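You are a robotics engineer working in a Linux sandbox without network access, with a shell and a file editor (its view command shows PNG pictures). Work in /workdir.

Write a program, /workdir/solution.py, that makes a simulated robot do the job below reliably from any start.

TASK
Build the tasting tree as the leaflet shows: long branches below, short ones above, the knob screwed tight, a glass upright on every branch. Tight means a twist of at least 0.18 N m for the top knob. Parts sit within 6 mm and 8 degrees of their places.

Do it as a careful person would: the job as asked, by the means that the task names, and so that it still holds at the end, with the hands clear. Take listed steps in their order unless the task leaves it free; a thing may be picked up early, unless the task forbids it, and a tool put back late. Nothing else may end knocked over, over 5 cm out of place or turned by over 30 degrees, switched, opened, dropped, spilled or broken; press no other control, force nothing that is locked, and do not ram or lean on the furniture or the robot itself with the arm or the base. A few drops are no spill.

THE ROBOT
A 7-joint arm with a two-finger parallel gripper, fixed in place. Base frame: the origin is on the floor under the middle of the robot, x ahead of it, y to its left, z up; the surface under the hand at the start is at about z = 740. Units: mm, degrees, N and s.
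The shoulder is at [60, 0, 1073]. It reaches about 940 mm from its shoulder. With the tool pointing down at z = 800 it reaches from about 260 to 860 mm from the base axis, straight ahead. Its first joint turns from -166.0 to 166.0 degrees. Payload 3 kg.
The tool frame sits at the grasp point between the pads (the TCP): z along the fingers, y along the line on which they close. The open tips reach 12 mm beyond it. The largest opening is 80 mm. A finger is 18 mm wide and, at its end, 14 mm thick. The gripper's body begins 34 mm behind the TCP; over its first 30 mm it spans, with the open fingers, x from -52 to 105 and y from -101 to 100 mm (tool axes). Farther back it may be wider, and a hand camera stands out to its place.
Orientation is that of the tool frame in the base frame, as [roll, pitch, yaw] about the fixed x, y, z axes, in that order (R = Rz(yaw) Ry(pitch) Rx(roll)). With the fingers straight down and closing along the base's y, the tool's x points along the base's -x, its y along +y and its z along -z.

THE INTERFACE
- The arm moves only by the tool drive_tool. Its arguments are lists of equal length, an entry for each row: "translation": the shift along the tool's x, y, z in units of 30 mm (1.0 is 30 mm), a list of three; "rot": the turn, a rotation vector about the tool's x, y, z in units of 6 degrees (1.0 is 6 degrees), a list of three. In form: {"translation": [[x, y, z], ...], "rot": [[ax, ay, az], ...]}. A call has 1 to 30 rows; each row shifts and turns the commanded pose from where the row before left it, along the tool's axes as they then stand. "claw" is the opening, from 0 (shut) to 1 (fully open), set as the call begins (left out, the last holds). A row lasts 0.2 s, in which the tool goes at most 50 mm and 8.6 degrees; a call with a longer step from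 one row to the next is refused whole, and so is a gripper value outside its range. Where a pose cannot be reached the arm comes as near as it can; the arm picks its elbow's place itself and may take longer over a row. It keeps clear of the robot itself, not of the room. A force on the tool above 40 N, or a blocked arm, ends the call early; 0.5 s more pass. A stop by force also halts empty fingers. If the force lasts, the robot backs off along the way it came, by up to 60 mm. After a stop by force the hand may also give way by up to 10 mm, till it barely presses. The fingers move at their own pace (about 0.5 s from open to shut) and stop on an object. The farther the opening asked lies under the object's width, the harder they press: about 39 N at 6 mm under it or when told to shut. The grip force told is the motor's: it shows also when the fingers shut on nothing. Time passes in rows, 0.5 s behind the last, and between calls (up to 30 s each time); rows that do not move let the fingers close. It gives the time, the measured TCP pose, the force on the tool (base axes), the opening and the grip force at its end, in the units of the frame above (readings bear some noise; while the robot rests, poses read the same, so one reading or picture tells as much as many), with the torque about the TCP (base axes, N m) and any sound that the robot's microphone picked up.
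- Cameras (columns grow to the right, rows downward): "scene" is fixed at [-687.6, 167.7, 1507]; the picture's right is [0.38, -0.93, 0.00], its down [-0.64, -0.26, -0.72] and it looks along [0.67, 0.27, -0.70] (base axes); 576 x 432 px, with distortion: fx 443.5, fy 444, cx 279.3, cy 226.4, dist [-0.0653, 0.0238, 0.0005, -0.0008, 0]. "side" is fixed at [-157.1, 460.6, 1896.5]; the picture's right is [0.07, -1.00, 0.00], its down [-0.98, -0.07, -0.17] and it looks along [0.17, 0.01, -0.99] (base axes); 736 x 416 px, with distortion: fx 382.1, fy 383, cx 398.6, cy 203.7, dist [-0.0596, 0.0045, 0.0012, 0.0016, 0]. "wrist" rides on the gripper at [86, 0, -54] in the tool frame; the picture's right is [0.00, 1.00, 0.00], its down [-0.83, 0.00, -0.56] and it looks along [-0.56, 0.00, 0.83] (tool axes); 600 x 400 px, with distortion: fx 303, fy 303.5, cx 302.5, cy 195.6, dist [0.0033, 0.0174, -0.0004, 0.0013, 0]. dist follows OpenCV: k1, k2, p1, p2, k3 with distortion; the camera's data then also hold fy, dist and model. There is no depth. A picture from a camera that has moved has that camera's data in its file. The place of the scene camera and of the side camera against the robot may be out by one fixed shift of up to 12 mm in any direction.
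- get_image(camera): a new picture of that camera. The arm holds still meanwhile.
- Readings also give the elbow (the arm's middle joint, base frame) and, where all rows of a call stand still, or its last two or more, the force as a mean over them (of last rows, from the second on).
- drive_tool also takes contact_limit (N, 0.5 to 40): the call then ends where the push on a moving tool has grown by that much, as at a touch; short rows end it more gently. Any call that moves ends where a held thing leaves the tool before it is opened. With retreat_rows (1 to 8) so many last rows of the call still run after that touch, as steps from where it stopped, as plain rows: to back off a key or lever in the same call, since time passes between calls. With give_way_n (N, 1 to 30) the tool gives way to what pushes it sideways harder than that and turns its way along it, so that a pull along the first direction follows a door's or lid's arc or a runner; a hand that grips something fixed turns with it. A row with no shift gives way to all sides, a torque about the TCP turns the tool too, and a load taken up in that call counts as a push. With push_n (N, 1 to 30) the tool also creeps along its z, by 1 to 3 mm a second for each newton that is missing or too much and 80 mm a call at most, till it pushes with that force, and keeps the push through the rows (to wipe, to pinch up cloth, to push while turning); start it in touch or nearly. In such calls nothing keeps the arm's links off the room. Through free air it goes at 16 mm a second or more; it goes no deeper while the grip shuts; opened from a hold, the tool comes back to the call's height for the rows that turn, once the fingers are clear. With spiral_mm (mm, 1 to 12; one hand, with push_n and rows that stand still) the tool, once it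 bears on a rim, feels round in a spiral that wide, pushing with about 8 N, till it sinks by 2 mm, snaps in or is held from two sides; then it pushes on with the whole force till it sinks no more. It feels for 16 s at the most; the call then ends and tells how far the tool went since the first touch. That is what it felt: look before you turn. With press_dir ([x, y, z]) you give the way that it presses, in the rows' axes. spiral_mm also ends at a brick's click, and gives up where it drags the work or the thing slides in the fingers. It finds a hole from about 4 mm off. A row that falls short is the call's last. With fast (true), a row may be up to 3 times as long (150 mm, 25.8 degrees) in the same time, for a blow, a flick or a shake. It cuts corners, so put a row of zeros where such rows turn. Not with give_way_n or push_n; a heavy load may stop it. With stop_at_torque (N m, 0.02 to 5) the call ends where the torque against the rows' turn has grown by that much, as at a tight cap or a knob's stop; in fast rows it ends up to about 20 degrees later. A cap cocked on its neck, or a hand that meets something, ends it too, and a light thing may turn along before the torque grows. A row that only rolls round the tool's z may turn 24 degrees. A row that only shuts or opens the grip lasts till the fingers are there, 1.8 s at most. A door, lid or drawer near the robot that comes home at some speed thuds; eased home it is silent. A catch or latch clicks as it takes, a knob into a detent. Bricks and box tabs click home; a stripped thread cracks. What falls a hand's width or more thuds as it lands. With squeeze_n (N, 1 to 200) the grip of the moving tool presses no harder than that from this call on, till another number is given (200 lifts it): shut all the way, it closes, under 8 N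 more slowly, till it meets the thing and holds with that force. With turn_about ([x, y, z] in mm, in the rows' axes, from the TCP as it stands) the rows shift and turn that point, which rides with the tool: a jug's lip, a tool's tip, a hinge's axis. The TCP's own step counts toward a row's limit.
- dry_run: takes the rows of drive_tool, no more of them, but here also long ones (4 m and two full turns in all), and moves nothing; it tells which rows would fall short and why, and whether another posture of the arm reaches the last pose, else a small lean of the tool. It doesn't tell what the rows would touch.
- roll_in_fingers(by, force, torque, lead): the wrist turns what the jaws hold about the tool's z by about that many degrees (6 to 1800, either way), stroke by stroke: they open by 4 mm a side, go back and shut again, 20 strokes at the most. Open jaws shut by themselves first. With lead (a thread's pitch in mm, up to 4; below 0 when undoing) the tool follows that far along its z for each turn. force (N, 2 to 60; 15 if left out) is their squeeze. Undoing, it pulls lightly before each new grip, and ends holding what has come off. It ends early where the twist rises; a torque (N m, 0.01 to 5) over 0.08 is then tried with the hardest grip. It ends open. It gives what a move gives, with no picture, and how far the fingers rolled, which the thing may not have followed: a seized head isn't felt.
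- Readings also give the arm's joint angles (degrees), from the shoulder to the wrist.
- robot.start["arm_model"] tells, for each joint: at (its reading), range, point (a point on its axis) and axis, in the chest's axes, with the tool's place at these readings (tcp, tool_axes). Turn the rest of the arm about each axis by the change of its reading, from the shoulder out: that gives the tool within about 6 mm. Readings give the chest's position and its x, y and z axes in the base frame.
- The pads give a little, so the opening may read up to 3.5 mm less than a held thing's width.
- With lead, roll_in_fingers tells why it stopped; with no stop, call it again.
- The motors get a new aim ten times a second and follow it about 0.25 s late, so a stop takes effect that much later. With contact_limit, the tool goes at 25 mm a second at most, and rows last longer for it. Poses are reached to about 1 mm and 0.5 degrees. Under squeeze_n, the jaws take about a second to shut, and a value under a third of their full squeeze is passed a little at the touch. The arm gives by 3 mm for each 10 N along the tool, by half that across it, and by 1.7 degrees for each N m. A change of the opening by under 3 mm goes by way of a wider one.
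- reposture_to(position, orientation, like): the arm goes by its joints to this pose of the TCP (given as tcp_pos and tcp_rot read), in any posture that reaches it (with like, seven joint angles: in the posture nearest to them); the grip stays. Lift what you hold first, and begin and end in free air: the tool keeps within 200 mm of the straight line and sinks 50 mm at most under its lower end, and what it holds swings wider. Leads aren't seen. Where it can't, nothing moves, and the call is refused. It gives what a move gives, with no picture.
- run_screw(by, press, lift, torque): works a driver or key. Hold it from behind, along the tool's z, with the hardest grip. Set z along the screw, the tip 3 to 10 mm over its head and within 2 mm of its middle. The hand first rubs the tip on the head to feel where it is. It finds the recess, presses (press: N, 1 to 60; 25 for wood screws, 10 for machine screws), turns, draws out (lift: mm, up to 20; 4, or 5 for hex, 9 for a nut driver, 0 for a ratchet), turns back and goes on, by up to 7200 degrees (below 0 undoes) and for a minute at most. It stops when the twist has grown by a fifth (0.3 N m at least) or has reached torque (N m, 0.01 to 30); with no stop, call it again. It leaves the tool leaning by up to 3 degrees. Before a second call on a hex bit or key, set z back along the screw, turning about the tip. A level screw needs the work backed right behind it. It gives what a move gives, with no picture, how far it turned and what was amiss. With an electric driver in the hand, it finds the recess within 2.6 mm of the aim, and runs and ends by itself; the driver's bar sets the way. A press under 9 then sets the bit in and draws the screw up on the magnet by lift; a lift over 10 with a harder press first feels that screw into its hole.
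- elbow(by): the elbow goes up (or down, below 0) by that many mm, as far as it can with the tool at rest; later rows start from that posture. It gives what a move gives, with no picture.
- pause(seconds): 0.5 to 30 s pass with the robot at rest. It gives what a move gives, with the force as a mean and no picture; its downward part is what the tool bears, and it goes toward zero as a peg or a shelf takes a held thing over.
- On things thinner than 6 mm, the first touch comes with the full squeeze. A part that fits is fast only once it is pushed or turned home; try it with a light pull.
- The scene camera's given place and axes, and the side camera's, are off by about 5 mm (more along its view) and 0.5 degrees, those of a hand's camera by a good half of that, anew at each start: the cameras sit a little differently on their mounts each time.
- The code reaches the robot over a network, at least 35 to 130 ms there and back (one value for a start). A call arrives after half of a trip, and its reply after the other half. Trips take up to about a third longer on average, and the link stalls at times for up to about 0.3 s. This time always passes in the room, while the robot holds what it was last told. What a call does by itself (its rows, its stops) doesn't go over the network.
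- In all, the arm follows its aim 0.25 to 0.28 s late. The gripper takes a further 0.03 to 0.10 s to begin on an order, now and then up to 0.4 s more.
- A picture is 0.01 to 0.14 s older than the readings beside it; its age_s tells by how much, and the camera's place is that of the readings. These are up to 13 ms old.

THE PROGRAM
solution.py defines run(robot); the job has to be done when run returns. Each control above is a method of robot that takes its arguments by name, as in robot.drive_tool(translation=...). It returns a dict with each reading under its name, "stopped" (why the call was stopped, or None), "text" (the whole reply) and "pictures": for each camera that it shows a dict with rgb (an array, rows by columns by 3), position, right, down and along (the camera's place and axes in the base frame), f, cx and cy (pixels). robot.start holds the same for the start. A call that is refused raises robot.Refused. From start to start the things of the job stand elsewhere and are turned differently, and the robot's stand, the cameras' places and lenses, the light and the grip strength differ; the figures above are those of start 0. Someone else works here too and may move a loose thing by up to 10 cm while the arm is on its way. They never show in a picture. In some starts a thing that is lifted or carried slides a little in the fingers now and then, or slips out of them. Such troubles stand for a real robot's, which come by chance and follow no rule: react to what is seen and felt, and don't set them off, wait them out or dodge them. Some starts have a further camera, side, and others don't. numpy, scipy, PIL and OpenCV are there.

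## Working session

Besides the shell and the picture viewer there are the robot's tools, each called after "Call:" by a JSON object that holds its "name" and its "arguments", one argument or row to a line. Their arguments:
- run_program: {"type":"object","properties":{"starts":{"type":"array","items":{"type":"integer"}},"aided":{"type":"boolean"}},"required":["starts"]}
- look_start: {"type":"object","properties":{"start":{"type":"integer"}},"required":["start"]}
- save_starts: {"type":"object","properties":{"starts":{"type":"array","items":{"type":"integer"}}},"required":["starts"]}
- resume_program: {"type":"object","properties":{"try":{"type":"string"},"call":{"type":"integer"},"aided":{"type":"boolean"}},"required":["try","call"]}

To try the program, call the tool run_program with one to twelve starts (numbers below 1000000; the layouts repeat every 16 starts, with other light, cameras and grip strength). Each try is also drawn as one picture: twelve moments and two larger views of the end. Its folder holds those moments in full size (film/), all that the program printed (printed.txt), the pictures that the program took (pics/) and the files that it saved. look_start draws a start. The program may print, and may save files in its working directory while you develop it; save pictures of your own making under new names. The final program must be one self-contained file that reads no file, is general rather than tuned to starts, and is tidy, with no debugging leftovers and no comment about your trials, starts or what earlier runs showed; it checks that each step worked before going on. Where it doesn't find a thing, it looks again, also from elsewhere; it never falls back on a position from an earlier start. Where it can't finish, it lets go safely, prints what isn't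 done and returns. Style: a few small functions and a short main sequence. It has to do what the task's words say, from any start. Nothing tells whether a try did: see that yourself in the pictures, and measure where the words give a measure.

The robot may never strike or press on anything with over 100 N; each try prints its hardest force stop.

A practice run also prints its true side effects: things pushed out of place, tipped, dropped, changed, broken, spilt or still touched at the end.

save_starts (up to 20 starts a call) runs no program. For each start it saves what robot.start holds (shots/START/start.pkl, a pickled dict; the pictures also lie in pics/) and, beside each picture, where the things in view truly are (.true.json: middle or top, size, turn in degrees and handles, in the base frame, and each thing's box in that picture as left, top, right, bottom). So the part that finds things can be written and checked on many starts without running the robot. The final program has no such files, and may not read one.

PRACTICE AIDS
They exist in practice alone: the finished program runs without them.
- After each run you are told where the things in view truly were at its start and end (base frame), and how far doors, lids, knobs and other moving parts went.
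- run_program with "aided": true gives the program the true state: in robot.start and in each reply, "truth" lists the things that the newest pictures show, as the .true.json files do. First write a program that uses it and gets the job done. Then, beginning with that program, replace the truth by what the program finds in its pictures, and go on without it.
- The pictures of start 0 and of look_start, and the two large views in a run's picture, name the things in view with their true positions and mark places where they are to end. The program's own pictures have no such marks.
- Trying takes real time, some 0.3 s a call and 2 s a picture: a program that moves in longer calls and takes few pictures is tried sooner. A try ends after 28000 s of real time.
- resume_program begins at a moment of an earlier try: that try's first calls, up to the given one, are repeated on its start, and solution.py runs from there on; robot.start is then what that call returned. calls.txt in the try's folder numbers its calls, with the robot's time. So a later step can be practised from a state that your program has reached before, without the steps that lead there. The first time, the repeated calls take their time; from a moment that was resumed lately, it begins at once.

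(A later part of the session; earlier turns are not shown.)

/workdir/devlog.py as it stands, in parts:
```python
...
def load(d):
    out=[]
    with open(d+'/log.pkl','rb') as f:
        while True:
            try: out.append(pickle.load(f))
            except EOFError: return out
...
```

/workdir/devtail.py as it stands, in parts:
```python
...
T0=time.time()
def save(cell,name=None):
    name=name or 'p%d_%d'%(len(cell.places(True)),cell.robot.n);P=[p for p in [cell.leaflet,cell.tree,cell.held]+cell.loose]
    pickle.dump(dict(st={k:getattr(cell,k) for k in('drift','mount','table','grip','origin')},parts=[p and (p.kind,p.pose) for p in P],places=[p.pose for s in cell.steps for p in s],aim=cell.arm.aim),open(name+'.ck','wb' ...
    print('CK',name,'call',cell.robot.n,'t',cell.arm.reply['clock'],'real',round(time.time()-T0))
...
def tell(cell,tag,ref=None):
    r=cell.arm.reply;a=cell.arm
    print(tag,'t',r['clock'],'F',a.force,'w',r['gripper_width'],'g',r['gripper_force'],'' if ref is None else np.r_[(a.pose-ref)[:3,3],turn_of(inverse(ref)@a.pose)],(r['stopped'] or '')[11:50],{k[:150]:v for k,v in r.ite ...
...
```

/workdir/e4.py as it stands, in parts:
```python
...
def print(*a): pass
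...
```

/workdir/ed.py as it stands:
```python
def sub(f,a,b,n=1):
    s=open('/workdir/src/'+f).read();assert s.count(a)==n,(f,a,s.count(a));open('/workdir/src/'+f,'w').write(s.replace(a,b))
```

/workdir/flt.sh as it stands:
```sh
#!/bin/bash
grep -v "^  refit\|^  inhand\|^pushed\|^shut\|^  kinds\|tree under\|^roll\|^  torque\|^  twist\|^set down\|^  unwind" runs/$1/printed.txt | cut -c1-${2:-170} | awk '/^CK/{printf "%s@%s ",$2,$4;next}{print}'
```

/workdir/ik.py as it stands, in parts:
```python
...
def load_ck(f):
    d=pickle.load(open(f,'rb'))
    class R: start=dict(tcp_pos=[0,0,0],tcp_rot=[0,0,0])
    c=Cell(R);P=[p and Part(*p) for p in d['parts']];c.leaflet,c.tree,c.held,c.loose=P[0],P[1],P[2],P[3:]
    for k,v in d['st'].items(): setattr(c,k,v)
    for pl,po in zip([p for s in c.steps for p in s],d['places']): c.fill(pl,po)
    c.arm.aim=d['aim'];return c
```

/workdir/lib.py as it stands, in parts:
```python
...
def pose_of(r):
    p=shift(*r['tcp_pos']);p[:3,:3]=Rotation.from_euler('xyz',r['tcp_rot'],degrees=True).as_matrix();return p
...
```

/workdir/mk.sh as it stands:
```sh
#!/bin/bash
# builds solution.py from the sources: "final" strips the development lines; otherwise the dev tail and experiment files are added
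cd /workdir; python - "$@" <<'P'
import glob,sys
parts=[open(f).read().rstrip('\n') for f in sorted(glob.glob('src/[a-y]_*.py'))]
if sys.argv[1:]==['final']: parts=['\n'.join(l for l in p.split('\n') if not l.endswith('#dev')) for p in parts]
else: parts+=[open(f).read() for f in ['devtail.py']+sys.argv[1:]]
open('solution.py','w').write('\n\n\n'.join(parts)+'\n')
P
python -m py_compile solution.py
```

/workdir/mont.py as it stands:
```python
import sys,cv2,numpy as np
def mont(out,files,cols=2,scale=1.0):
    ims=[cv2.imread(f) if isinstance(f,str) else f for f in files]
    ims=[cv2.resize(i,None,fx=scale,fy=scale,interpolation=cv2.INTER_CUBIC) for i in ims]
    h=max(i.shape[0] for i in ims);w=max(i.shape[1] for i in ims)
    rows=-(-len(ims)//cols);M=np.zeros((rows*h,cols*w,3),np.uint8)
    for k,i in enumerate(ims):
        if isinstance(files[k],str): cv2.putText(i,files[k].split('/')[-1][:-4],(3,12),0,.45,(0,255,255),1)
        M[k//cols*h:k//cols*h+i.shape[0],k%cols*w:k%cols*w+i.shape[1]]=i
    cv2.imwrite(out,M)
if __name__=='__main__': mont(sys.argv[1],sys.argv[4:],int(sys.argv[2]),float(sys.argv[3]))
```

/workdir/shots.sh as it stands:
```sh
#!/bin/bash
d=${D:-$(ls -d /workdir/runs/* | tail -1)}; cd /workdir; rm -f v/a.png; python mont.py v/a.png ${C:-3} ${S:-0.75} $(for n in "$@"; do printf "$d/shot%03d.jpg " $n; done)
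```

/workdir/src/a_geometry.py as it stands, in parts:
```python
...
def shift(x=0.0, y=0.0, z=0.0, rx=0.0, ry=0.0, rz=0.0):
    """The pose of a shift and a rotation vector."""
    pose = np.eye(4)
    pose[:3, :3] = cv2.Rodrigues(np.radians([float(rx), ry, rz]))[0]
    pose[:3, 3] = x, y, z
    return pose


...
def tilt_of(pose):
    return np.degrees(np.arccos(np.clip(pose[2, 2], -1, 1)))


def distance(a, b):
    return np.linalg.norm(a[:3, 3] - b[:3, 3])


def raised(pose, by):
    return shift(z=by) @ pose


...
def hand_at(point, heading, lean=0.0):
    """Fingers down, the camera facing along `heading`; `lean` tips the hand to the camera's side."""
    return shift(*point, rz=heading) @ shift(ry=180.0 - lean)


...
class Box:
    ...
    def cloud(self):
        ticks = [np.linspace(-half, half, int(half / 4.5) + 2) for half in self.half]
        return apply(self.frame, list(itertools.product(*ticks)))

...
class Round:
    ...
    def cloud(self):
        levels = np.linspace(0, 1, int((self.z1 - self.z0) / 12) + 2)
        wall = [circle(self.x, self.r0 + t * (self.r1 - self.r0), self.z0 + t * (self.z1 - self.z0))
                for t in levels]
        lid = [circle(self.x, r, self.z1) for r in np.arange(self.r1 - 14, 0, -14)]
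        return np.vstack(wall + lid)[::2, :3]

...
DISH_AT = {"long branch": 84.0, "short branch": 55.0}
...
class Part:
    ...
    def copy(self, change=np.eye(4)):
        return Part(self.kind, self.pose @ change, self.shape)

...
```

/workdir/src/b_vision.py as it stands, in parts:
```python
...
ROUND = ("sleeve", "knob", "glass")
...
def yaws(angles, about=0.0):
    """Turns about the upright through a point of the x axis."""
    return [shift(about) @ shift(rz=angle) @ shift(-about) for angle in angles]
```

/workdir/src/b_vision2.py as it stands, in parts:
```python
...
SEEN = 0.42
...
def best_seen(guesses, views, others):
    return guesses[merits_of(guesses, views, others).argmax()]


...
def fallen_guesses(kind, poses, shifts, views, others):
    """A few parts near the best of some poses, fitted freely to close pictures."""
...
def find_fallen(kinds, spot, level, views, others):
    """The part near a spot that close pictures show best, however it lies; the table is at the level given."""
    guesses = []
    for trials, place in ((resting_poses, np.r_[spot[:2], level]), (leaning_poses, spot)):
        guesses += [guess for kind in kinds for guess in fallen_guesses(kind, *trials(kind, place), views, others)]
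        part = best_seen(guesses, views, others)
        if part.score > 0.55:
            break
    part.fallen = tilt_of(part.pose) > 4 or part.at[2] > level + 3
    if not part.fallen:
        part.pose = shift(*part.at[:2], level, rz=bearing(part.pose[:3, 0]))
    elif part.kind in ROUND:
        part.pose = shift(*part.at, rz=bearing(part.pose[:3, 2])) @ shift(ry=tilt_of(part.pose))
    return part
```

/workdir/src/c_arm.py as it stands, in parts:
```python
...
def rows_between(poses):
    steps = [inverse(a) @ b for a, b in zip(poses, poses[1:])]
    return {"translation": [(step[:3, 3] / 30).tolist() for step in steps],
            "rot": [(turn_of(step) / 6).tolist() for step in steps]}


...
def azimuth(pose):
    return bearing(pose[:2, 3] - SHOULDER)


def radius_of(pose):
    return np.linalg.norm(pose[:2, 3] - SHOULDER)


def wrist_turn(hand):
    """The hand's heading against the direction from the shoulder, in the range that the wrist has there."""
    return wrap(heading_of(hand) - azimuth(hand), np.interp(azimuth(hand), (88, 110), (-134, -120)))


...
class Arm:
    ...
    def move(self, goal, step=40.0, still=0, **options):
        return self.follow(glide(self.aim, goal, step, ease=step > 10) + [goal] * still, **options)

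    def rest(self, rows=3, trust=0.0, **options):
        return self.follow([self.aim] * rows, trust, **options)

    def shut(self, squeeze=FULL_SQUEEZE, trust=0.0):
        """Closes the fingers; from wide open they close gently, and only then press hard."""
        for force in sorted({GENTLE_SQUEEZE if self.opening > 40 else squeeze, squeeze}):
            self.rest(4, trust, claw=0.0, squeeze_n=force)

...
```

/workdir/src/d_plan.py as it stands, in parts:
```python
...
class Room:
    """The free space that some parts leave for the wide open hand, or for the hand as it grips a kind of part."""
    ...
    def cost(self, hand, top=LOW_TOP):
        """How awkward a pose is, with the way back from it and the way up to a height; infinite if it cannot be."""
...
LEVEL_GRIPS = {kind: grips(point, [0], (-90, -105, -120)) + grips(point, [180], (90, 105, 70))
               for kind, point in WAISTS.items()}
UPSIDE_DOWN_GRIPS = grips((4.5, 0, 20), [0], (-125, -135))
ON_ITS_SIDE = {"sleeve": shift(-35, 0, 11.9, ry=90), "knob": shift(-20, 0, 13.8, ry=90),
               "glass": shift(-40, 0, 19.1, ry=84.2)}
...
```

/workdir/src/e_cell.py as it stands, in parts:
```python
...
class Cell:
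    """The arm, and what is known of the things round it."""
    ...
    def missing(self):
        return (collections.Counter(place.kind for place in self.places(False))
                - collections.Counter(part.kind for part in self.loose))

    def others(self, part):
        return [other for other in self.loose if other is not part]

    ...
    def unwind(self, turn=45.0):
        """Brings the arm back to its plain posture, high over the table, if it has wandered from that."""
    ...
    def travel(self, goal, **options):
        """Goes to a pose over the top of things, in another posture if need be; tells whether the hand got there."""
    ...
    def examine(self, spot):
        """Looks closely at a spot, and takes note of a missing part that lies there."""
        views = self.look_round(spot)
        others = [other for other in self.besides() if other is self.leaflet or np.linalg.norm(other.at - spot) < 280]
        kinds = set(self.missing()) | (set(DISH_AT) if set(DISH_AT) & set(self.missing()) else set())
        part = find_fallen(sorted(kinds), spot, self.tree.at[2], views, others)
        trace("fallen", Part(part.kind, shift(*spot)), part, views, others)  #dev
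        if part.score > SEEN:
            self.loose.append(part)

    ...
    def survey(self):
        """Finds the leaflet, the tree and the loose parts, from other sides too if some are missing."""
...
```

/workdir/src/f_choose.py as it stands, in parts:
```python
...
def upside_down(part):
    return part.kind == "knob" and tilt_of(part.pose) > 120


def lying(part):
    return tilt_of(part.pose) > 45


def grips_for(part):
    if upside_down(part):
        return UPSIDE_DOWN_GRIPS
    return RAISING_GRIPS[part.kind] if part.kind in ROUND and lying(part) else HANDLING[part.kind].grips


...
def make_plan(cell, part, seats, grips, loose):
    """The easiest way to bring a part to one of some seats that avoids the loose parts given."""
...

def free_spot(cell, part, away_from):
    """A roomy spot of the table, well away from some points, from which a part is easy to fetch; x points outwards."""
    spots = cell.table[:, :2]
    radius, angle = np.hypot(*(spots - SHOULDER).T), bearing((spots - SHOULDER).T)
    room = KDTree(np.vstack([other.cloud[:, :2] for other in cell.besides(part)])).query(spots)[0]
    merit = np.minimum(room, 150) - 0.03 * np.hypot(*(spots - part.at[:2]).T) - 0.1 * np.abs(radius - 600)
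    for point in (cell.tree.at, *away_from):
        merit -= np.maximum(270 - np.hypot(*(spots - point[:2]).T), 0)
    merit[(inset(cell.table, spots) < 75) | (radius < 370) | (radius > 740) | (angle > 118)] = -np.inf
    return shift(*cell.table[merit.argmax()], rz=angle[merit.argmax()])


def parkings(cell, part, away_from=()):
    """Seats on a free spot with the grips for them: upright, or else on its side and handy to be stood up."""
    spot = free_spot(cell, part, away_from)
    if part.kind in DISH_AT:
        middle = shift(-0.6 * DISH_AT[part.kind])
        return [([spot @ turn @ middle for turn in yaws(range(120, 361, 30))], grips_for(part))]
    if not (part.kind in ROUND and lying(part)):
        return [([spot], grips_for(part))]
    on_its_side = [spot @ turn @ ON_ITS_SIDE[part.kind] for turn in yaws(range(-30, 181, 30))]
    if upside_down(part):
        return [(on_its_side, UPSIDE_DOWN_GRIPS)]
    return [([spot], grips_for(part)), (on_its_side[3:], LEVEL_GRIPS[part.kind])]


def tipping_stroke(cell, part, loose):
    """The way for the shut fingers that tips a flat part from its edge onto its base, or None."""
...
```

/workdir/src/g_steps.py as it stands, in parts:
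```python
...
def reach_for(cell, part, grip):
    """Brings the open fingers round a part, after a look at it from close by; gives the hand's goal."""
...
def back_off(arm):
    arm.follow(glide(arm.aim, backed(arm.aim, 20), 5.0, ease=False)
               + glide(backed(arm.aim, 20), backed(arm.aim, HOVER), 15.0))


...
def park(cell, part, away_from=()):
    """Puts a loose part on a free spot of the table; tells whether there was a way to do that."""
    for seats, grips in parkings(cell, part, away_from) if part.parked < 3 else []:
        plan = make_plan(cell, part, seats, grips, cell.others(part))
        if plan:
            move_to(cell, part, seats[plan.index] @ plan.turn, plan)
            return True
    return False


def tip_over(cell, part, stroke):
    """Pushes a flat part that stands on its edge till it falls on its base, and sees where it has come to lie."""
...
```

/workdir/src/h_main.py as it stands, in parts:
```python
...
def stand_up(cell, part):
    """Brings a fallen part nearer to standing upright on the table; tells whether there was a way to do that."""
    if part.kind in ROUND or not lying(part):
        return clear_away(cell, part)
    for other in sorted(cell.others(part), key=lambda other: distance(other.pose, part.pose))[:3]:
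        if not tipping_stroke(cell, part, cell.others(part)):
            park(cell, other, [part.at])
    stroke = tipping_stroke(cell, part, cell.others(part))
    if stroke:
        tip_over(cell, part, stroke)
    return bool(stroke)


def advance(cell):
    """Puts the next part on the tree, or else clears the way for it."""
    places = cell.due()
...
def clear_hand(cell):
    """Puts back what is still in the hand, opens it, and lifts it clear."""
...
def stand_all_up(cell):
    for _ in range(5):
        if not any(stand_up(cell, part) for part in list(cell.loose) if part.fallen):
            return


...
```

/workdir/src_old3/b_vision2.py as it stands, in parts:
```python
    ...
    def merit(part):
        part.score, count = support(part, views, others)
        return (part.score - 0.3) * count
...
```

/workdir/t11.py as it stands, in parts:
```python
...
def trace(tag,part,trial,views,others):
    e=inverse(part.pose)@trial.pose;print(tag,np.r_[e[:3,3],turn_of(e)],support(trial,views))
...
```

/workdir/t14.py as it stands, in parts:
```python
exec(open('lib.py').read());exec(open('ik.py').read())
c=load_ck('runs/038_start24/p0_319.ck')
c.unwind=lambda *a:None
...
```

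```bash
cd /workdir; cat > t15.py <<'P'
exec(open('lib.py').read());exec(open('ik.py').read())
L=devlog.load('runs/038_start24');last=None
for i,(n,k,r) in enumerate(L):
    if isinstance(r,dict) and 'tcp_pos' in r: last=r
    if n=='dry_run' and 130<i<320:
        p=pose_of(last)
        for t,w in zip(k['translation'],k['rot']): p=p@shift(*np.array(t)*30,*np.array(w)*6)
        print(i,len(k['rot']),p[:3,3],p[:3,2],round(wrist_turn(p)),r['text'][:330].replace('\n',' '))
P
python t15.py | cut -c1-420
```

```text
143 7 [362.53 378.06 890.32] [-0.18  0.25 -0.95] 75 every row is in reach
144 11 [492.82 478.47 815.5 ] [-0.85  0.35 -0.41] -70 every row is in reach
145 6 [475.04 369.31 890.4 ] [ 0.  0. -1.] 48 every row is in reach
146 9 [-139.67  640.39  860.88] [ 0.  0. -1.] 45 every row is in reach
162 5 [362.85 378.42 890.  ] [-0.31 -0.   -0.95] 73 every row is in reach
163 11 [498.05 403.12 807.03] [-0.29  0.92 -0.28] -115 every row is in reach
178 7 [280.49 325.01 889.94] [-0.16 -0.21 -0.97] -4 every row is in reach
179 9 [420.26 559.47 816.29] [-0.22  0.14 -0.97] -90 every row is in reach
196 8 [407.48 567.84 890.07] [ 0.  0. -1.] 89 every row is in reach
197 9 [407.48 567.84 818.46] [ 0.  0. -1.] 89 every row is in reach
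213 4 [406.47 567.77 889.88] [-0. -0. -1.] 89 every row is in reach
214 5 [407.44 567.72 818.27] [-0. -0. -1.] 89 every row is in reach
229 8 [407.32 568.04 890.08] [ 0.34 -0.22 -0.91] -91 every row is in reach
230 10 [471.12 527.09 814.98] [-0.77  0.49 -0.41] -85 every row is in reach
231 4 [292.6  601.51 890.06] [ 0.  0. -1.] 51 every row is in reach
232 6 [-260.05  619.95  860.35] [ 0.  0. -1.] 45 every row is in reach
245 8 [407.36 567.99 890.2 ] [ 0.34 -0.22 -0.91] -91 every row is in reach
246 11 [471.1  526.95 815.1 ] [-0.77  0.49 -0.41] -85 every row is in reach
247 7 [529.51 602.54 890.2 ] [-0.  0. -1.] 53 every row is in reach
248 9 [-59.93 700.21 860.69] [-0.  0. -1.] 45 every row is in reach
262 7 [407.49 568.01 890.04] [ 0.34 -0.22 -0.91] -91 every row is in reach
263 10 [519.16 553.35 814.87] [-0.59  0.7  -0.41] -100 every row is in reach
264 6 [480.22 459.08 889.96] [-0.  0. -1.] 45 every row is in reach
265 7 [680.09 379.91 860.3 ] [-0.  0. -1.] 45 every row is in reach
278 6 [407.34 567.82 889.72] [ 0.34 -0.22 -0.91] -91 every row is in reach
279 9 [527.96 502.37 814.62] [-0.72  0.56 -0.41] -85 every row is in reach
280 4 [637.8  445.25 889.72] [-0.  0. -1.] 52 every row is in reach
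281 8 [-180.04  559.71  860.21] [-0. -0. -1.] 75 every row is in reach
294 8 [406.95 568.24 889.39] [ 0.34 -0.22 -0.91] -91 every row is in reach
295 12 [466.85 531.41 814.25] [ 0.49 -0.77 -0.41] 70 would fall short: row 8 (row 8: the arm is stretched; short by 7.0 mm and 7.0 degrees; another posture of the arm reaches the last pose)
296 11 [544.34 439.03 814.21] [-0.67  0.62 -0.41] -85 every row is in reach
297 6 [406.95 568.24 889.39] [-0. -0. -1.] 89 every row is in reach
298 7 [495.01 494.43 817.73] [-0. -0. -1.] 59 every row is in reach
299 6 [-189.68  782.5   889.78] [-0.04  0.4  -0.91] 168 every row is in reach
300 10 [511.92 454.7  820.64] [ 0.09 -0.4  -0.91] 57 every row is in reach
```

```bash
cd /workdir; for d in runs/02[5-9]* runs/03[0-7]*; do echo "== $d: $(tail -1 $d/printed.txt | cut -c1-90)"; grep -n "^Setback\|  fallen" $d/printed.txt | cut -c1-130 | head -12; done 2>/dev/null | head -230
```

```text
== runs/025_start20: Not done: 1 x short branch not in place; 8 x glass not in place.
10:Setback: a move was stopped: stopped in row 3: the held thing left the tool; the commanded pose is now the measured one.
128:Setback: the place of the short branch is out of reach.
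139:Setback: the place of the short branch is out of reach.
150:Setback: the place of the short branch is out of reach.
161:Setback: the place of the short branch is out of reach.
== runs/026_start4: 110 620 820 . . . -125 215 220 225 230 235
== runs/027_start21: Not done: 4 x long branch not in place; 1 x sleeve not in place; 1 x hub not in place; 1 x
19:Setback: the hand met something on its way to the long branch.
25:  fallen hub #15 [ -6.26  -1.52 -49.69 -17.49  10.69  60.87] 0.58/726
26:  fallen long branch #16 [ -3.83  89.98 -67.73 -15.81 -14.52 -82.5 ] 0.45/618
27:  fallen long branch #17 [-43.19  98.73 -59.11 -16.74 -13.5  -76.62] 0.40/707
28:  fallen long branch #18 [-39.7   45.36 -53.93 -17.61 -13.21 -73.96] 0.43/642
29:  fallen knob #19 [  0.06  -7.55 -28.03 -16.18  16.27  88.62] 0.39/394
30:  fallen short branch #20 [-41.86 -35.94 -48.06 -18.36 -20.74 107.4 ] 0.35/915
33:Setback: found no long branch that can be brought to the tree.
34:Setback: the foot was not found.
35:Setback: the foot was not found.
== runs/027_start23: The tree is built, with the knob tight and a glass on every branch.
66:Setback: the hub is not where it was.
== runs/027_start25: The tree is built, with the knob tight and a glass on every branch.
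149:Setback: found no short branch that can be brought to the tree.
== runs/027_start36: Not done: 2 x long branch not in place; 1 x sleeve not in place; 1 x hub not in place; 1 x
19:Setback: the long branch is not where it was.
38:Setback: found no long branch that can be brought to the tree.
45:Setback: found no long branch that can be brought to the tree.
52:Setback: found no long branch that can be brought to the tree.
59:Setback: found no long branch that can be brought to the tree.
== runs/028_start21: The tree is built, with the knob tight and a glass on every branch.
12:Setback: the sleeve did not stay where it was put.
18:  fallen sleeve #12 [-38.67 -29.79  -5.35 -34.09  85.44  33.97] 0.68/366
79:Setback: the hub is not where it was.
130:Setback: a move was stopped: stopped in row 14: the held thing left the tool; the commanded pose is now the measured one.
157:Setback: found no short branch that can be brought to the tree.
191:Setback: a move was stopped: stopped in row 8: the held thing left the tool; the commanded pose is now the measured one.
199:  fallen glass #99 [-28.29 -17.86   4.25 -25.29  83.02  27.25] 0.75/448
== runs/028_start26: Not done: 1 x knob not in place; 4 x short branch not in place; 8 x glass not in place; th
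24:Setback: the long branch is not where it was.
34:Setback: a move was stopped: stopped in row 9: the held thing left the tool; the commanded pose is now the measured one.
63:Setback: the long branch does not sit in its place.
70:  fallen long branch #38 [ 65.82   0.26  37.7  -58.15   0.19 168.17] 0.67/1007
133:Setback: the knob is not where it was.
140:Setback: the knob is not where it was.
147:Setback: the knob is not where it was.
154:Setback: the knob is not where it was.
== runs/028_start29: The tree is built, with the knob tight and a glass on every branch.
34:Setback: the hand met something on its way to the long branch.
116:Setback: the knob is not between the fingers.
== runs/028_start36: Not done: 1 x glass not in place.
198:Setback: found no glass that can be brought to the tree.
211:Setback: found no glass that can be brought to the tree.
224:Setback: found no glass that can be brought to the tree.
237:Setback: found no glass that can be brought to the tree.
== runs/029_start101: Not done: 1 x knob not in place; 4 x short branch not in place; 8 x glass not in place; th
16:  fallen knob #11 [ -5.11   0.03  12.58 115.24 129.    -9.16] 0.47/372
113:Setback: found no knob that can be brought to the tree.
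117:  fallen knob #61 [ -5.81   0.04  11.29 110.9  129.87 -11.31] 0.46/393
120:Setback: found no knob that can be brought to the tree.
124:  fallen knob #65 [  -1.65    2.73  -26.43   13.42    8.28 -116.09] 0.49/271
128:Setback: the knob is not where it was.
132:  fallen knob #70 [  -4.96   -5.03    9.43 -105.3   133.26   11.49] 0.44/382
135:Setback: found no knob that can be brought to the tree.
142:Setback: the knob is not where it was.
146:  fallen knob #78 [ -5.74  -1.41  11.15 -10.33 174.32   0.49] 0.45/375
149:Setback: found no knob that can be brought to the tree.
== runs/029_start17: Not done: 3 x long branch not in place; 1 x sleeve not in place; 1 x hub not in place; 1 x
46:Setback: the long branch is out of reach.
55:Setback: the long branch is out of reach.
56:Setback: it found no way there; nothing moved.
65:Setback: it found no way there; nothing moved.
66:Setback: it found no way there; nothing moved.
67:Setback: it found no way there; nothing moved.
== runs/029_start230: The tree is built, with the knob tight and a glass on every branch.
8:Setback: the long branch is out of reach.
== runs/029_start35: The tree is built, with the knob tight and a glass on every branch.
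== runs/030_start0: 170 760 ok      | ok      | ok      | ok      | ok      | 140 bod [1146, 1182, 1212, 1234,
== runs/030_start10: 170 760 ok      | ok      | ok      | ok      | ok      | 140 bod [1146, 1182, 1212, 1234,
== runs/030_start17: 170 760 ok      | ok      | ok      | ok      | ok      | 140 bod [1146, 1182, 1212, 1234,
== runs/030_start5: 170 760 ok      | ok      | ok      | ok      | ok      | 140 bod [1146, 1182, 1212, 1234,
== runs/031_start101: [('sleeve', False, 0), ('long branch', False, 0), ('short branch', False, 0), ('short bran
2:Setback: the foot did not stay in its place.
22:  fallen glass #13 [ -2.1   39.54   3.75  65.11  65.67 -71.28] 0.68/463
23:  fallen knob #14 [  17.97   10.33   -0.84  109.93   29.56 -110.68] 0.56/344
47:Setback: the hand met something on its way to the short branch.
53:  fallen short branch #29 [-49.08  -1.3  -23.98  -0.61  -0.04   9.06] 0.73/871
54:  fallen glass #30 [ -2.91  38.86   3.26  64.3   65.16 -71.44] 0.67/463
55:  fallen knob #31 [  17.87   10.52   -1.13  109.61   29.87 -110.5 ] 0.56/345
== runs/031_start17: [('knob', False, 0), ('sleeve', False, 0), ('hub', False, 0), ('short branch', False, 0), 
12:Setback: the tree did not stay in its place.
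== runs/031_start230: [('knob', False, 0), ('long branch', False, 0), ('long branch', False, 0), ('long branch',
21:  fallen sleeve #13 [-17.14 -28.56  -3.43 -44.27  82.    44.18] 0.68/339
== runs/031_start35: [('sleeve', False, 0), ('short branch', False, 0), ('long branch', False, 0), ('hub', Fals
20:  fallen knob #13 [-20.67 -31.42   3.82 -69.52 108.47  36.51] 0.06/278
21:  fallen knob #14 [ -7.57 -15.93 -34.12 -11.8    0.24 177.29] 0.08/233
22:  fallen knob #15 [ 15.73  37.69  12.03  63.48  63.03 -73.28] 0.09/344
23:  fallen knob #16 [-10.49  18.91  -1.33  46.36  78.29 -48.47] 0.48/324
34:  fallen long branch #23 [ 52.13 -56.71 -14.49   0.11  -0.56 133.36] 0.56/1005
35:  fallen knob #24 [ -3.21  12.26  21.34 101.91 114.97 -29.01] 0.64/402
== runs/032_start101: The tree is built, with the knob tight and a glass on every branch.
16:  fallen knob #11 [  17.86   10.41   -1.58  105.64   28.96 -113.44] 0.55/341
169:Setback: a move was stopped: stopped in row 9: the held thing left the tool; the commanded pose is now the measured one.
253:Setback: a move was stopped: stopped in row 3: the held thing left the tool; the commanded pose is now the measured one.
== runs/032_start230: Not done: 1 x long branch not in place; 1 x sleeve not in place; 1 x hub not in place; 1 x
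12:Setback: the long branch is not where it was.
18:  fallen sleeve #12 [ 19.42  29.81  -3.62  91.42  51.67 -91.47] 0.69/338
87:Setback: found no long branch that can be brought to the tree.
95:Setback: the long branch is out of reach.
99:  fallen long branch #48 [  75.58   22.59  -15.51   -0.22   -1.14 -163.61] 0.71/792
103:Setback: the long branch is out of reach.
107:  fallen long branch #52 [  75.49   22.7   -15.53   -0.26   -1.66 -163.78] 0.70/789
111:Setback: the long branch is out of reach.
115:  fallen long branch #56 [  75.95   23.35  -15.69   -0.11   -1.3  -163.58] 0.71/791
119:Setback: the long branch is out of reach.
123:  fallen long branch #60 [  75.95   22.66  -16.03   -0.76   -2.13 -163.86] 0.71/790
127:Setback: the long branch is out of reach.
== runs/032_start34: The tree is built, with the knob tight and a glass on every branch.
83:Setback: a move was stopped: stopped in row 10: the held thing left the tool; the commanded pose is now the measured one.
104:Setback: the hand met something.
== runs/032_start40: The tree is built, with the knob tight and a glass on every branch.
57:Setback: the long branch has moved too far in the fingers.
== runs/032_start43: The tree is built, with the knob tight and a glass on every branch.
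== runs/032_start44: The tree is built, with the knob tight and a glass on every branch.
198:Setback: the hand met something on its way to the glass.
== runs/032_start46: Not done: 1 x long branch not in place; 1 x sleeve not in place; 1 x hub not in place; 1 x
51:Setback: found no long branch that can be brought to the tree.
59:Setback: the long branch is out of reach.
63:  fallen long branch #31 [  77.43   25.9   -16.05   -0.71   -1.36 -162.84] 0.69/865
66:Setback: found no long branch that can be brought to the tree.
74:Setback: the long branch is out of reach.
78:  fallen long branch #38 [  77.26   26.1   -16.04   -0.61   -1.33 -162.95] 0.69/863
81:Setback: found no long branch that can be brought to the tree.
89:Setback: the long branch is out of reach.
== runs/032_start47: The tree is built, with the knob tight and a glass on every branch.
== runs/033_start46: chest axes: [[1.0, 0.0, 0.0], [0.0, 1.0, 0.0], [0.0, 0.0, 1.0]]
== runs/034_start22: The tree is built, with the knob tight and a glass on every branch.
== runs/034_start24: Not done: 1 x long branch not in place; 1 x sleeve not in place; 1 x hub not in place; 1 x
73:Setback: found no long branch that can be brought to the tree.
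79:Setback: found no long branch that can be brought to the tree.
85:Setback: found no long branch that can be brought to the tree.
91:Setback: found no long branch that can be brought to the tree.
97:Setback: found no long branch that can be brought to the tree.
110:Setback: the long branch is not where it was.
== runs/034_start30: The tree is built, with the knob tight and a glass on every branch.
== runs/034_start32: The tree is built, with the knob tight and a glass on every branch.
2:Setback: the foot did not stay in its place.
229:Setback: a move was stopped: stopped in row 10: the held thing left the tool; the commanded pose is now the measured one.
240:  fallen glass #116 [-33.79 -11.93   3.5  -12.11  84.5   13.19] 0.75/463
== runs/035_start46:     20 4.4 0.1 34.1
== runs/036_start19: The tree is built, with the knob tight and a glass on every branch.
13:Setback: the short branch did not stay where it was put.
23:Setback: a move was stopped: stopped in row 10: the held thing left the tool; the commanded pose is now the measured one.
29:  fallen glass #18 [  33.7    24.79   -9.07  101.83   34.48 -108.75] 0.75/463
== runs/036_start24: The tree is built, with the knob tight and a glass on every branch.
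135:Setback: the short branch is not where it was.
== runs/036_start28: The tree is built, with the knob tight and a glass on every branch.
2:Setback: the foot did not stay in its place.
4:Setback: the foot did not stay in its place.
6:Setback: the foot did not stay in its place.
8:Setback: the foot did not stay in its place.
44:Setback: the long branch is not between the fingers.
== runs/036_start41: Not done: 1 x knob not in place; 4 x short branch not in place; 8 x glass not in place; th
50:Setback: the long branch has moved too far in the fingers.
112:Setback: the knob does not sit in its place.
118:  fallen knob #60 [  23.51   22.44  -48.15   18.44   10.04 -121.78] 0.09/240
119:  fallen knob #61 [-10.34  -6.46 -52.71   7.19   9.29 -75.23] 0.07/225
120:  fallen knob #62 [ -12.6   -13.    -36.08   11.35    5.09 -131.28] 0.11/216
121:  fallen knob #63 [-17.99  -6.58 -48.62   3.06   7.9  -42.34] 0.11/196
124:  fallen knob #64 [ 18.71  13.8  -52.6  -12.69   1.02 170.37] 0.10/253
125:  fallen knob #65 [-22.38 -12.78 -43.8    0.23  23.3   -1.13] 0.07/248
128:Setback: found no knob that can be brought to the tree.
133:  fallen knob #69 [-18.9  -10.04 -45.58   1.8   19.44 -10.45] 0.07/244
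134:  fallen knob #70 [ -17.33  -14.03  -38.16    9.22    4.96 -123.14] 0.12/238
137:  fallen knob #71 [-13.3  -14.08 -32.65 -11.58   1.17 168.06] 0.11/275
== runs/037_start41: The tree is built, with the knob tight and a glass on every branch.
== runs/037_start49: Not done: 1 x glass not in place.
238:Setback: a move was stopped: stopped in row 8: the held thing left the tool; the commanded pose is now the measured one.
245:  fallen glass #91 [-21.17 -26.57   3.56 -35.91  79.04  39.45] 0.73/440
306:Setback: found no glass that can be brought to the tree.
317:  fallen glass #127 [-18.17 -23.81   3.53 -36.04  79.06  39.55] 0.72/437
320:Setback: found no glass that can be brought to the tree.
331:  fallen glass #138 [-20.94 -26.65   3.83 -36.    79.13  39.47] 0.72/438
334:Setback: found no glass that can be brought to the tree.
345:  fallen glass #149 [-17.97 -23.34   3.59 -36.04  79.11  39.52] 0.73/439
348:Setback: found no glass that can be brought to the tree.
359:  fallen glass #160 [-21.29 -26.42   3.41 -35.71  78.92  39.35] 0.73/456
362:Setback: found no glass that can be brought to the tree.
373:  fallen glass #171 [-17.67 -23.4    3.48 -36.05  79.14  39.51] 0.74/435
== runs/037_start50: Not done: 1 x short branch not in place; 8 x glass not in place.
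205:Setback: a move was stopped: stopped in row 13: the held thing left the tool; the commanded pose is now the measured one.
214:Setback: a move was stopped: stopped in row 20: the held thing left the tool; the commanded pose is now the measured one.
218:  fallen long branch #78 [-56.35  37.23 -11.32 -21.59  -0.11 -34.39] 0.19/1058
219:  fallen long branch #79 [-34.54 -16.12 -56.37  32.26 -16.33  63.1 ] 0.11/1016
220:  fallen long branch #80 [-25.2  -21.74 -17.72  13.15 -28.19  43.9 ] 0.13/904
221:  fallen long branch #81 [-56.29  31.98 -14.09 -20.63  -2.96 -30.53] 0.19/1068
222:  fallen long branch #82 [-37.51 -18.53 -53.95  31.74 -11.88  62.32] 0.12/1002
223:  fallen long branch #83 [-44.97 -26.51 -40.39  32.16   2.78  60.67] 0.13/868
226:Setback: found no short branch that can be brought to the tree.
230:  fallen long branch #87 [-70.01  -7.49 -11.83  -2.08  -3.24   0.22] 0.18/1020
231:  fallen long branch #88 [-22.45 -19.83 -61.22  13.   -39.5   43.13] 0.06/1061
232:  fallen long branch #89 [-40.15 -21.8  -40.63  31.74  -0.24  60.56] 0.11/868
== runs/037_start51: The tree is built, with the knob tight and a glass on every branch.
11:Setback: a move was stopped: stopped in row 8: the held thing left the tool; the commanded pose is now the measured one.
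161:Setback: a move was stopped: stopped in row 11: the held thing left the tool; the commanded pose is now the measured one.
261:Setback: the glass did not come up.
272:  fallen glass #115 [ -4.47   2.45 -15.22  -0.18   0.19  87.73] 0.76/419
318:Setback: a move was stopped: stopped in row 7: the held thing left the tool; the commanded pose is now the measured one.
== runs/037_start53: The tree is built, with the knob tight and a glass on every branch.
9:Setback: the short branch is not where it was.
74:Setback: the long branch has moved too far in the fingers.
104:Setback: the long branch has moved too far in the fingers.
360:Setback: a move was stopped: stopped in row 10: the held thing left the tool; the commanded pose is now the measured one.
371:  fallen glass #148 [  35.23  -12.9     4.22 -114.45   13.74  124.85] 0.75/422
== runs/037_start54: The tree is built, with the knob tight and a glass on every branch.
277:Setback: a move was stopped: stopped in row 7: the held thing left the tool; the commanded pose is now the measured one.
== runs/037_start55: The tree is built, with the knob tight and a glass on every branch.
82:Setback: a move was stopped: stopped in row 7: the held thing left the tool; the commanded pose is now the measured one.
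== runs/037_start59: The tree is built, with the knob tight and a glass on every branch.
39:Setback: a move was stopped: stopped in row 8: the held thing left the tool; the commanded pose is now the measured one.
```

```bash
cd /workdir; ./flt.sh 038_start22 | grep -v "hyp\|way left" | head -80; ls runs/038_start22/*.ck; cat x_drop.py
```

```text
  calibrate foot #0 [0.08 3.28 0.35 0.   0.   0.  ] 0.66/1558
DROP short branch side
  fell short 90 90 [49.9, 55.2, 64.4, 106.3, -163.7, 32.8, 28.7]
The arm keeps its posture: it found no way there; nothing moved.
STATE [] {} real 148
p0_38@38 STATE [] {} real 148
DROP long branch side
  fell short 90 90 [51.1, 67.0, 72.8, 109.8, -163.4, 38.1, 15.1]
  fallen long branch #7 [ 75.41  -3.24  33.32   0.9  160.97   2.65] 0.66/922
STATE [('long branch', 161)] {} real 329
p0_70@70 Moving a short branch to a free spot.
Moving a long branch to a free spot.
Setback the long branch is not where it was
STATE [] {} real 510
STATE [] {} real 510
DROP glass end
  fell short 0 0 [49.3, 72.4, -6.4, 28.1, 2.1, 164.6, -4.0]
  fallen glass #17 [-11.15  -7.78   4.71 -33.3   79.54  36.76] 0.71/378
STATE [('glass', 84)] {} real 612
p0_148@148 Moving a glass to a free spot.
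Moving a glass to a free spot.
Moving a glass to a free spot.
STATE [] {} real 767
DROP short branch end
  fell short 0 0 [54.9, 74.9, 7.0, 28.3, -3.9, 161.9, 3.0]
STATE [] {} real 837
p0_224@224 STATE [] {} real 837
DROP long branch end
  fell short 0 0 [59.9, 74.9, -7.9, 28.8, 3.5, 161.5, -4.3]
  fallen long branch #27 [ 18.61  33.56 -57.25  36.4  -81.09 -42.19] 0.53/354
STATE [('long branch', 86)] {} real 1064
p0_258@258 Moving a glass to a free spot.
Moving a glass to a free spot.
Moving a glass to a free spot.
STATE [('long branch', 86)] {} real 1202
DROP glass end
  fell short 0 0 [35.2, 70.8, -5.3, 31.5, 1.8, 162.7, -3.2]
  fallen glass #35 [   9.59    9.41  -58.91   25.24   10.59 -132.54] 0.55/463
STATE [('long branch', 86), ('glass', 22)] {} real 1303
p0_329@329 Moving a glass to a free spot.
Moving a glass to a free spot.
Moving a short branch to a free spot.
Moving a glass to a free spot.
Setback the hand met something on its way to the glass
  fallen glass #48 [-35.99 -27.37   4.07 -25.48  81.59  28.1 ] 0.70/468
STATE [('glass', 84)] {} real 1596
Moving a glass to a free spot.
Moving a glass to a free spot.
STATE [] {} real 1700
runs/038_start22/p0_148.ck
runs/038_start22/p0_224.ck
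runs/038_start22/p0_258.ck
runs/038_start22/p0_329.ck
runs/038_start22/p0_38.ck
runs/038_start22/p0_70.ck
import random
def state(cell): print('STATE',[(p.kind,round(tilt_of(p.pose))) for p in cell.loose if p.fallen],dict(cell.missing()),'real',round(time.time()-T0))
def drop(cell,kind,mode):
    for part in [p for p in cell.loose if p.kind==kind and not p.fallen]:
        spot=free_spot(cell,part,());az=azimuth(spot)
        plan=make_plan(cell,part,parkings(cell,part)[0][0],[g for g in grips_for(part) if g[2,2]<-.9],cell.others(part))
        if plan: break
    else: print('no part');return
    pick(cell,part,plan);pt=spot[:3,3]+[0,0,190]
    if mode=='side': goal=hand_at(pt,az+90)@shift(rx=80);goal=goal if goal[:2,2]@spot[:2,0]>0 else hand_at(pt,az+90)@shift(rx=-80)
    elif mode=='end': goal=hand_at(pt,az,-85)
    elif mode=='flat': goal=hand_at(pt+[0,0,40],az+50)
    elif mode=='out':
        pt=apply(spot,[min(740-radius_of(spot),120),0,45]);goal=hand_at(pt,az,25)@shift(ry=0)
    cell.travel(goal);cell.arm.rest(4,claw=HANDLING[kind].opening/80+.1*(kind!='hub'));cell.held=None
    cell.arm.follow(legs([cell.arm.aim,raised(cell.arm.aim,60)]));cell.arm.straighten(hand_at(apply(spot,[-60,0,350]),az+45))
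    views=cell.look_round(spot[:3,3]+[0,0,130])
    cell.loose+=find_parts(cell.missing(),views,table_top(views,3.0)*[1,1,0]+[0,0,cell.tree.at[2]],cell.besides())
    if cell.missing(): cell.search_fallen(views)
def run(robot):
    robot=devlog.Rec(robot);cell=Cell(robot);random.seed(robot.start['pictures']['wrist']['f'])
    cases=[('short branch','side'),('long branch','side'),('short branch','end'),('long branch','end'),('glass','end'),('hub','side'),('knob','flat'),('sleeve','end')]
    k=random.randrange(len(cases));cases=cases[:4][k%4:]+cases[:4][:k%4];cases.insert(2,random.choice([('glass','end'),('hub','side')]));cases+=[('glass','end'),('knob','flat'),('sleeve','end')]
    cell.survey()
    for kind,mode in cases:
        if time.time()-T0>1350: break
        print('DROP',kind,mode)
        try:
            drop(cell,kind,mode);state(cell);save(cell);stand_all_up(cell);state(cell)
        except (Trouble,robot.Refused) as t:
            print('Setback',t);clear_hand(cell);cell.unwind()
            try: cell.survey();state(cell);stand_all_up(cell);state(cell)
            except Trouble as t: print('Setback',t);clear_hand(cell)
        cell.loose=[p for p in cell.loose]
```

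```bash
cd /workdir; cat > t14.py <<'P'
exec(open('lib.py').read());exec(open('ik.py').read())
for f in ('p0_70','p0_258'):
  c=load_ck('runs/038_start22/%s.ck'%f)
  c.unwind=lambda *a:None
  c.can_pass=lambda g:True
  s=[p for p in c.loose if tilt_of(p.pose)>45][0]
  print(s.kind,s.pose,round(radius_of(s.pose)),azimuth(s.pose),'cloud z',s.cloud[:,2].min(),s.cloud[:,2].max())
  print(tipping_stroke(c,s,c.others(s)) is None,tipping_stroke(c,s,[]) is None, 'leaflet',c.leaflet.at,'tree',c.tree.at)
P
python t14.py; D=runs/038_start22 ./shots.sh 7 27 35
```

```text
long branch [[  -0.95    0.01    0.33 -129.04]
 [   0.02    1.      0.03  802.06]
 [  -0.33    0.03   -0.94  788.83]
 [   0.      0.      0.      1.  ]] 824 103.26224182611016 cloud z 741.1189703617795 790.2346860269467
True True leaflet [172.71 706.47 740.  ] tree [ 99.92 503.25 740.35]
long branch [[  0.01   0.07  -1.   399.37]
 [ -0.77   0.63   0.04 848.29]
 [  0.63   0.77   0.06 698.42]
 [  0.     0.     0.     1.  ]] 914 68.19522091192886 cloud z 692.945914901764 777.0797860362475
True True leaflet [173.07 710.53 740.  ] tree [100.05 503.1  740.35]
```

View /workdir/v/a.png

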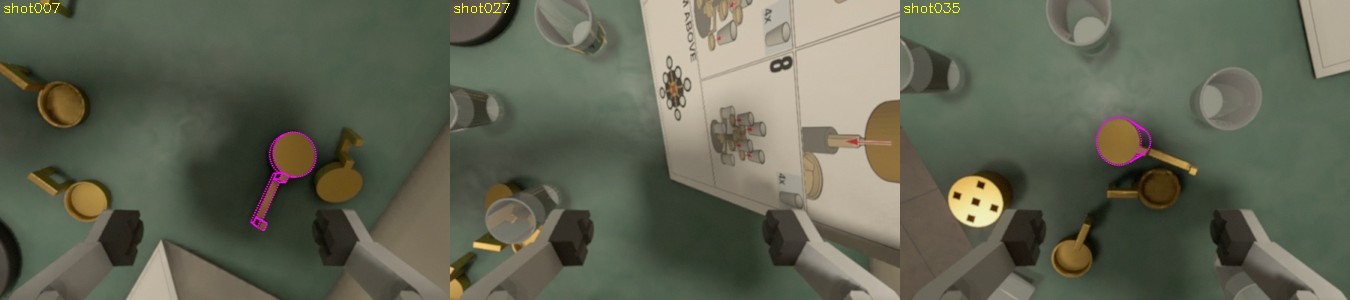

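```bash
cd /workdir; python - <<'P'
from ed import sub
sub('b_vision2.py','''        guesses += [guess for kind in kinds for guess in fallen_guesses(kind, *trials(kind, place), views, others)]
        part = best_seen(guesses, views, others)
        if part.score > 0.55:
            break
''','''        guesses += [guess for kind in kinds for guess in fallen_guesses(kind, *trials(kind, place), views, others)
                    if guess.cloud[:, 2].min() > level - 4]
        if guesses and best_seen(guesses, views, others).score > 0.55:
            break
    if not guesses:
        return None
    part = best_seen(guesses, views, others)
''')
sub('b_vision2.py','''however it lies; the table is at the level given."""''','''however it lies on a table at the level given, or None."""''')
sub('e_cell.py','''        trace("fallen", Part(part.kind, shift(*spot)), part, views, others)  #dev
        if part.score > SEEN:''','''        part and trace("fallen", Part(part.kind, shift(*spot)), part, views, others)  #dev
        if part and part.score > SEEN:''')
sub('f_choose.py','''def free_spot(cell, part, away_from):
    """A roomy spot of the table, well away from some points, from which a part is easy to fetch; x points outwards."""''','''def free_spots(cell, part, away_from):
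    """Roomy spots of the table, well away from some points and easy to reach, the best first; x points outwards."""''')
sub('f_choose.py','''    return shift(*cell.table[merit.argmax()], rz=angle[merit.argmax()])
''','''    chosen = [merit.argmax()]
    for index in np.argsort(-merit):
        if merit[index] > merit.max() - 70 and room[index] > 60 and all(
                np.linalg.norm(spots[index] - spots[other]) > 55 for other in chosen):
            chosen.append(index)
    return [shift(*cell.table[index], rz=angle[index]) for index in chosen[:8]]
''')
sub('f_choose.py','''    spot = free_spot(cell, part, away_from)
    if part.kind in DISH_AT:
        middle = shift(-0.6 * DISH_AT[part.kind])
        return [([spot @ turn @ middle for turn in yaws(range(120, 361, 30))], grips_for(part))]
    if not (part.kind in ROUND and lying(part)):
        return [([spot], grips_for(part))]
    on_its_side = [spot @ turn @ ON_ITS_SIDE[part.kind] for turn in yaws(range(-30, 181, 30))]
    if upside_down(part):
        return [(on_its_side, UPSIDE_DOWN_GRIPS)]
    return [([spot], grips_for(part)), (on_its_side[3:], LEVEL_GRIPS[part.kind])]
''','''    spots = free_spots(cell, part, away_from)
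    if part.parked > 2:
        return []
    if part.kind in DISH_AT:
        middle = shift(-0.6 * DISH_AT[part.kind])
        return [([spots[0] @ turn @ middle for turn in yaws(range(120, 361, 30))], grips_for(part))]
    if not (part.kind in ROUND and lying(part)):
        return [(spots[:1], grips_for(part))]
    on_its_side = [spots[0] @ turn @ ON_ITS_SIDE[part.kind] for turn in yaws(range(-30, 181, 30))]
    if upside_down(part):
        return [(on_its_side, UPSIDE_DOWN_GRIPS)]
    return [(spots, grips_for(part))] + [(on_its_side[3:], LEVEL_GRIPS[part.kind])] * (not part.parked)
''')
sub('g_steps.py','''parkings(cell, part, away_from) if part.parked < 3 else []:''','''parkings(cell, part, away_from):''')
sub('h_main.py','''    for other in sorted(cell.others(part), key=lambda other: distance(other.pose, part.pose))[:3]:
        if not tipping_stroke(cell, part, cell.others(part)):
            park(cell, other, [part.at])
    stroke = tipping_stroke(cell, part, cell.others(part))
    if stroke:
        tip_over(cell, part, stroke)
    return bool(stroke)
''','''    stroke = tipping_stroke(cell, part, cell.others(part))
    if stroke:
        tip_over(cell, part, stroke)
        return True
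    stroke = tipping_stroke(cell, part, []) or []
    return any(park(cell, other, [part.at]) for other in cell.others(part)
               if any(Room([other], "short branch").cost(hand) == np.inf for hand in stroke))
''')
P
grep -n "free_spot" src/*.py *.py | head
```

```text
src/f_choose.py:115:def free_spots(cell, part, away_from):
src/f_choose.py:134:    spots = free_spots(cell, part, away_from)
solution.py:1387:def free_spot(cell, part, away_from):
solution.py:1401:    spot = free_spot(cell, part, away_from)
solution.py:1897:        spot=free_spot(cell,part,());az=azimuth(spot)
x_drop.py:5:        spot=free_spot(cell,part,());az=azimuth(spot)
```

```bash
cd /workdir; cat > x_side.py <<'P'
import random
def state(cell): print('STATE',[(p.kind,round(tilt_of(p.pose))) for p in cell.loose if p.fallen],dict(cell.missing()),'real',round(time.time()-T0))
def lay(cell,kind,used):
    arm=cell.arm
    for part in [p for p in cell.loose if p.kind==kind and not p.fallen]:
        d=DISH_AT[kind];spot=free_spots(cell,part,())[0]
        seats=[spot@t@shift(-d,0,24.7,rx=s) for t in yaws(range(0,360,30)) for s in (90,-90)];random.shuffle(seats)
        gr=[hand_at((d+23.3,0,18.5),h,25) for h in (90,-90)]
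        plan=make_plan(cell,part,seats,gr,cell.others(part))
        if plan: break
    else: print('no part');return
    goal=reach_for(cell,part,plan.grip);arm.shut();tell(cell,'pinch',goal);cell.loose.remove(part)
    cell.held,cell.grip,cell.origin=part,plan.grip.copy(),goal
    arm.move(raised(arm.aim,60),5.0)
    end=seats[plan.index]@plan.grip
    cell.travel(raised(end,70));arm.move(raised(end,8),5.0,contact_limit=4);arm.move(raised(end,-6),1.5,contact_limit=2);tell(cell,'laid',end)
    arm.rest(6,claw=.4);cell.held=None;back_off(arm)
    cell.examine(spot[:3,3]+[0,0,15])
def run(robot):
    robot=devlog.Rec(robot);cell=Cell(robot);random.seed(robot.start['pictures']['wrist']['f'])
    try: cell.survey()
    except Trouble: cell.survey()
    for kind in ['short branch','long branch']*2:
        if time.time()-T0>700: break
        print('LAY',kind)
        try:
            lay(cell,kind,[]);state(cell);save(cell);stand_all_up(cell);state(cell)
        except (Trouble,robot.Refused) as t:
            print('Setback',t);clear_hand(cell);cell.unwind()
P
./mk.sh x_side.py
```

```text
(no output)
```

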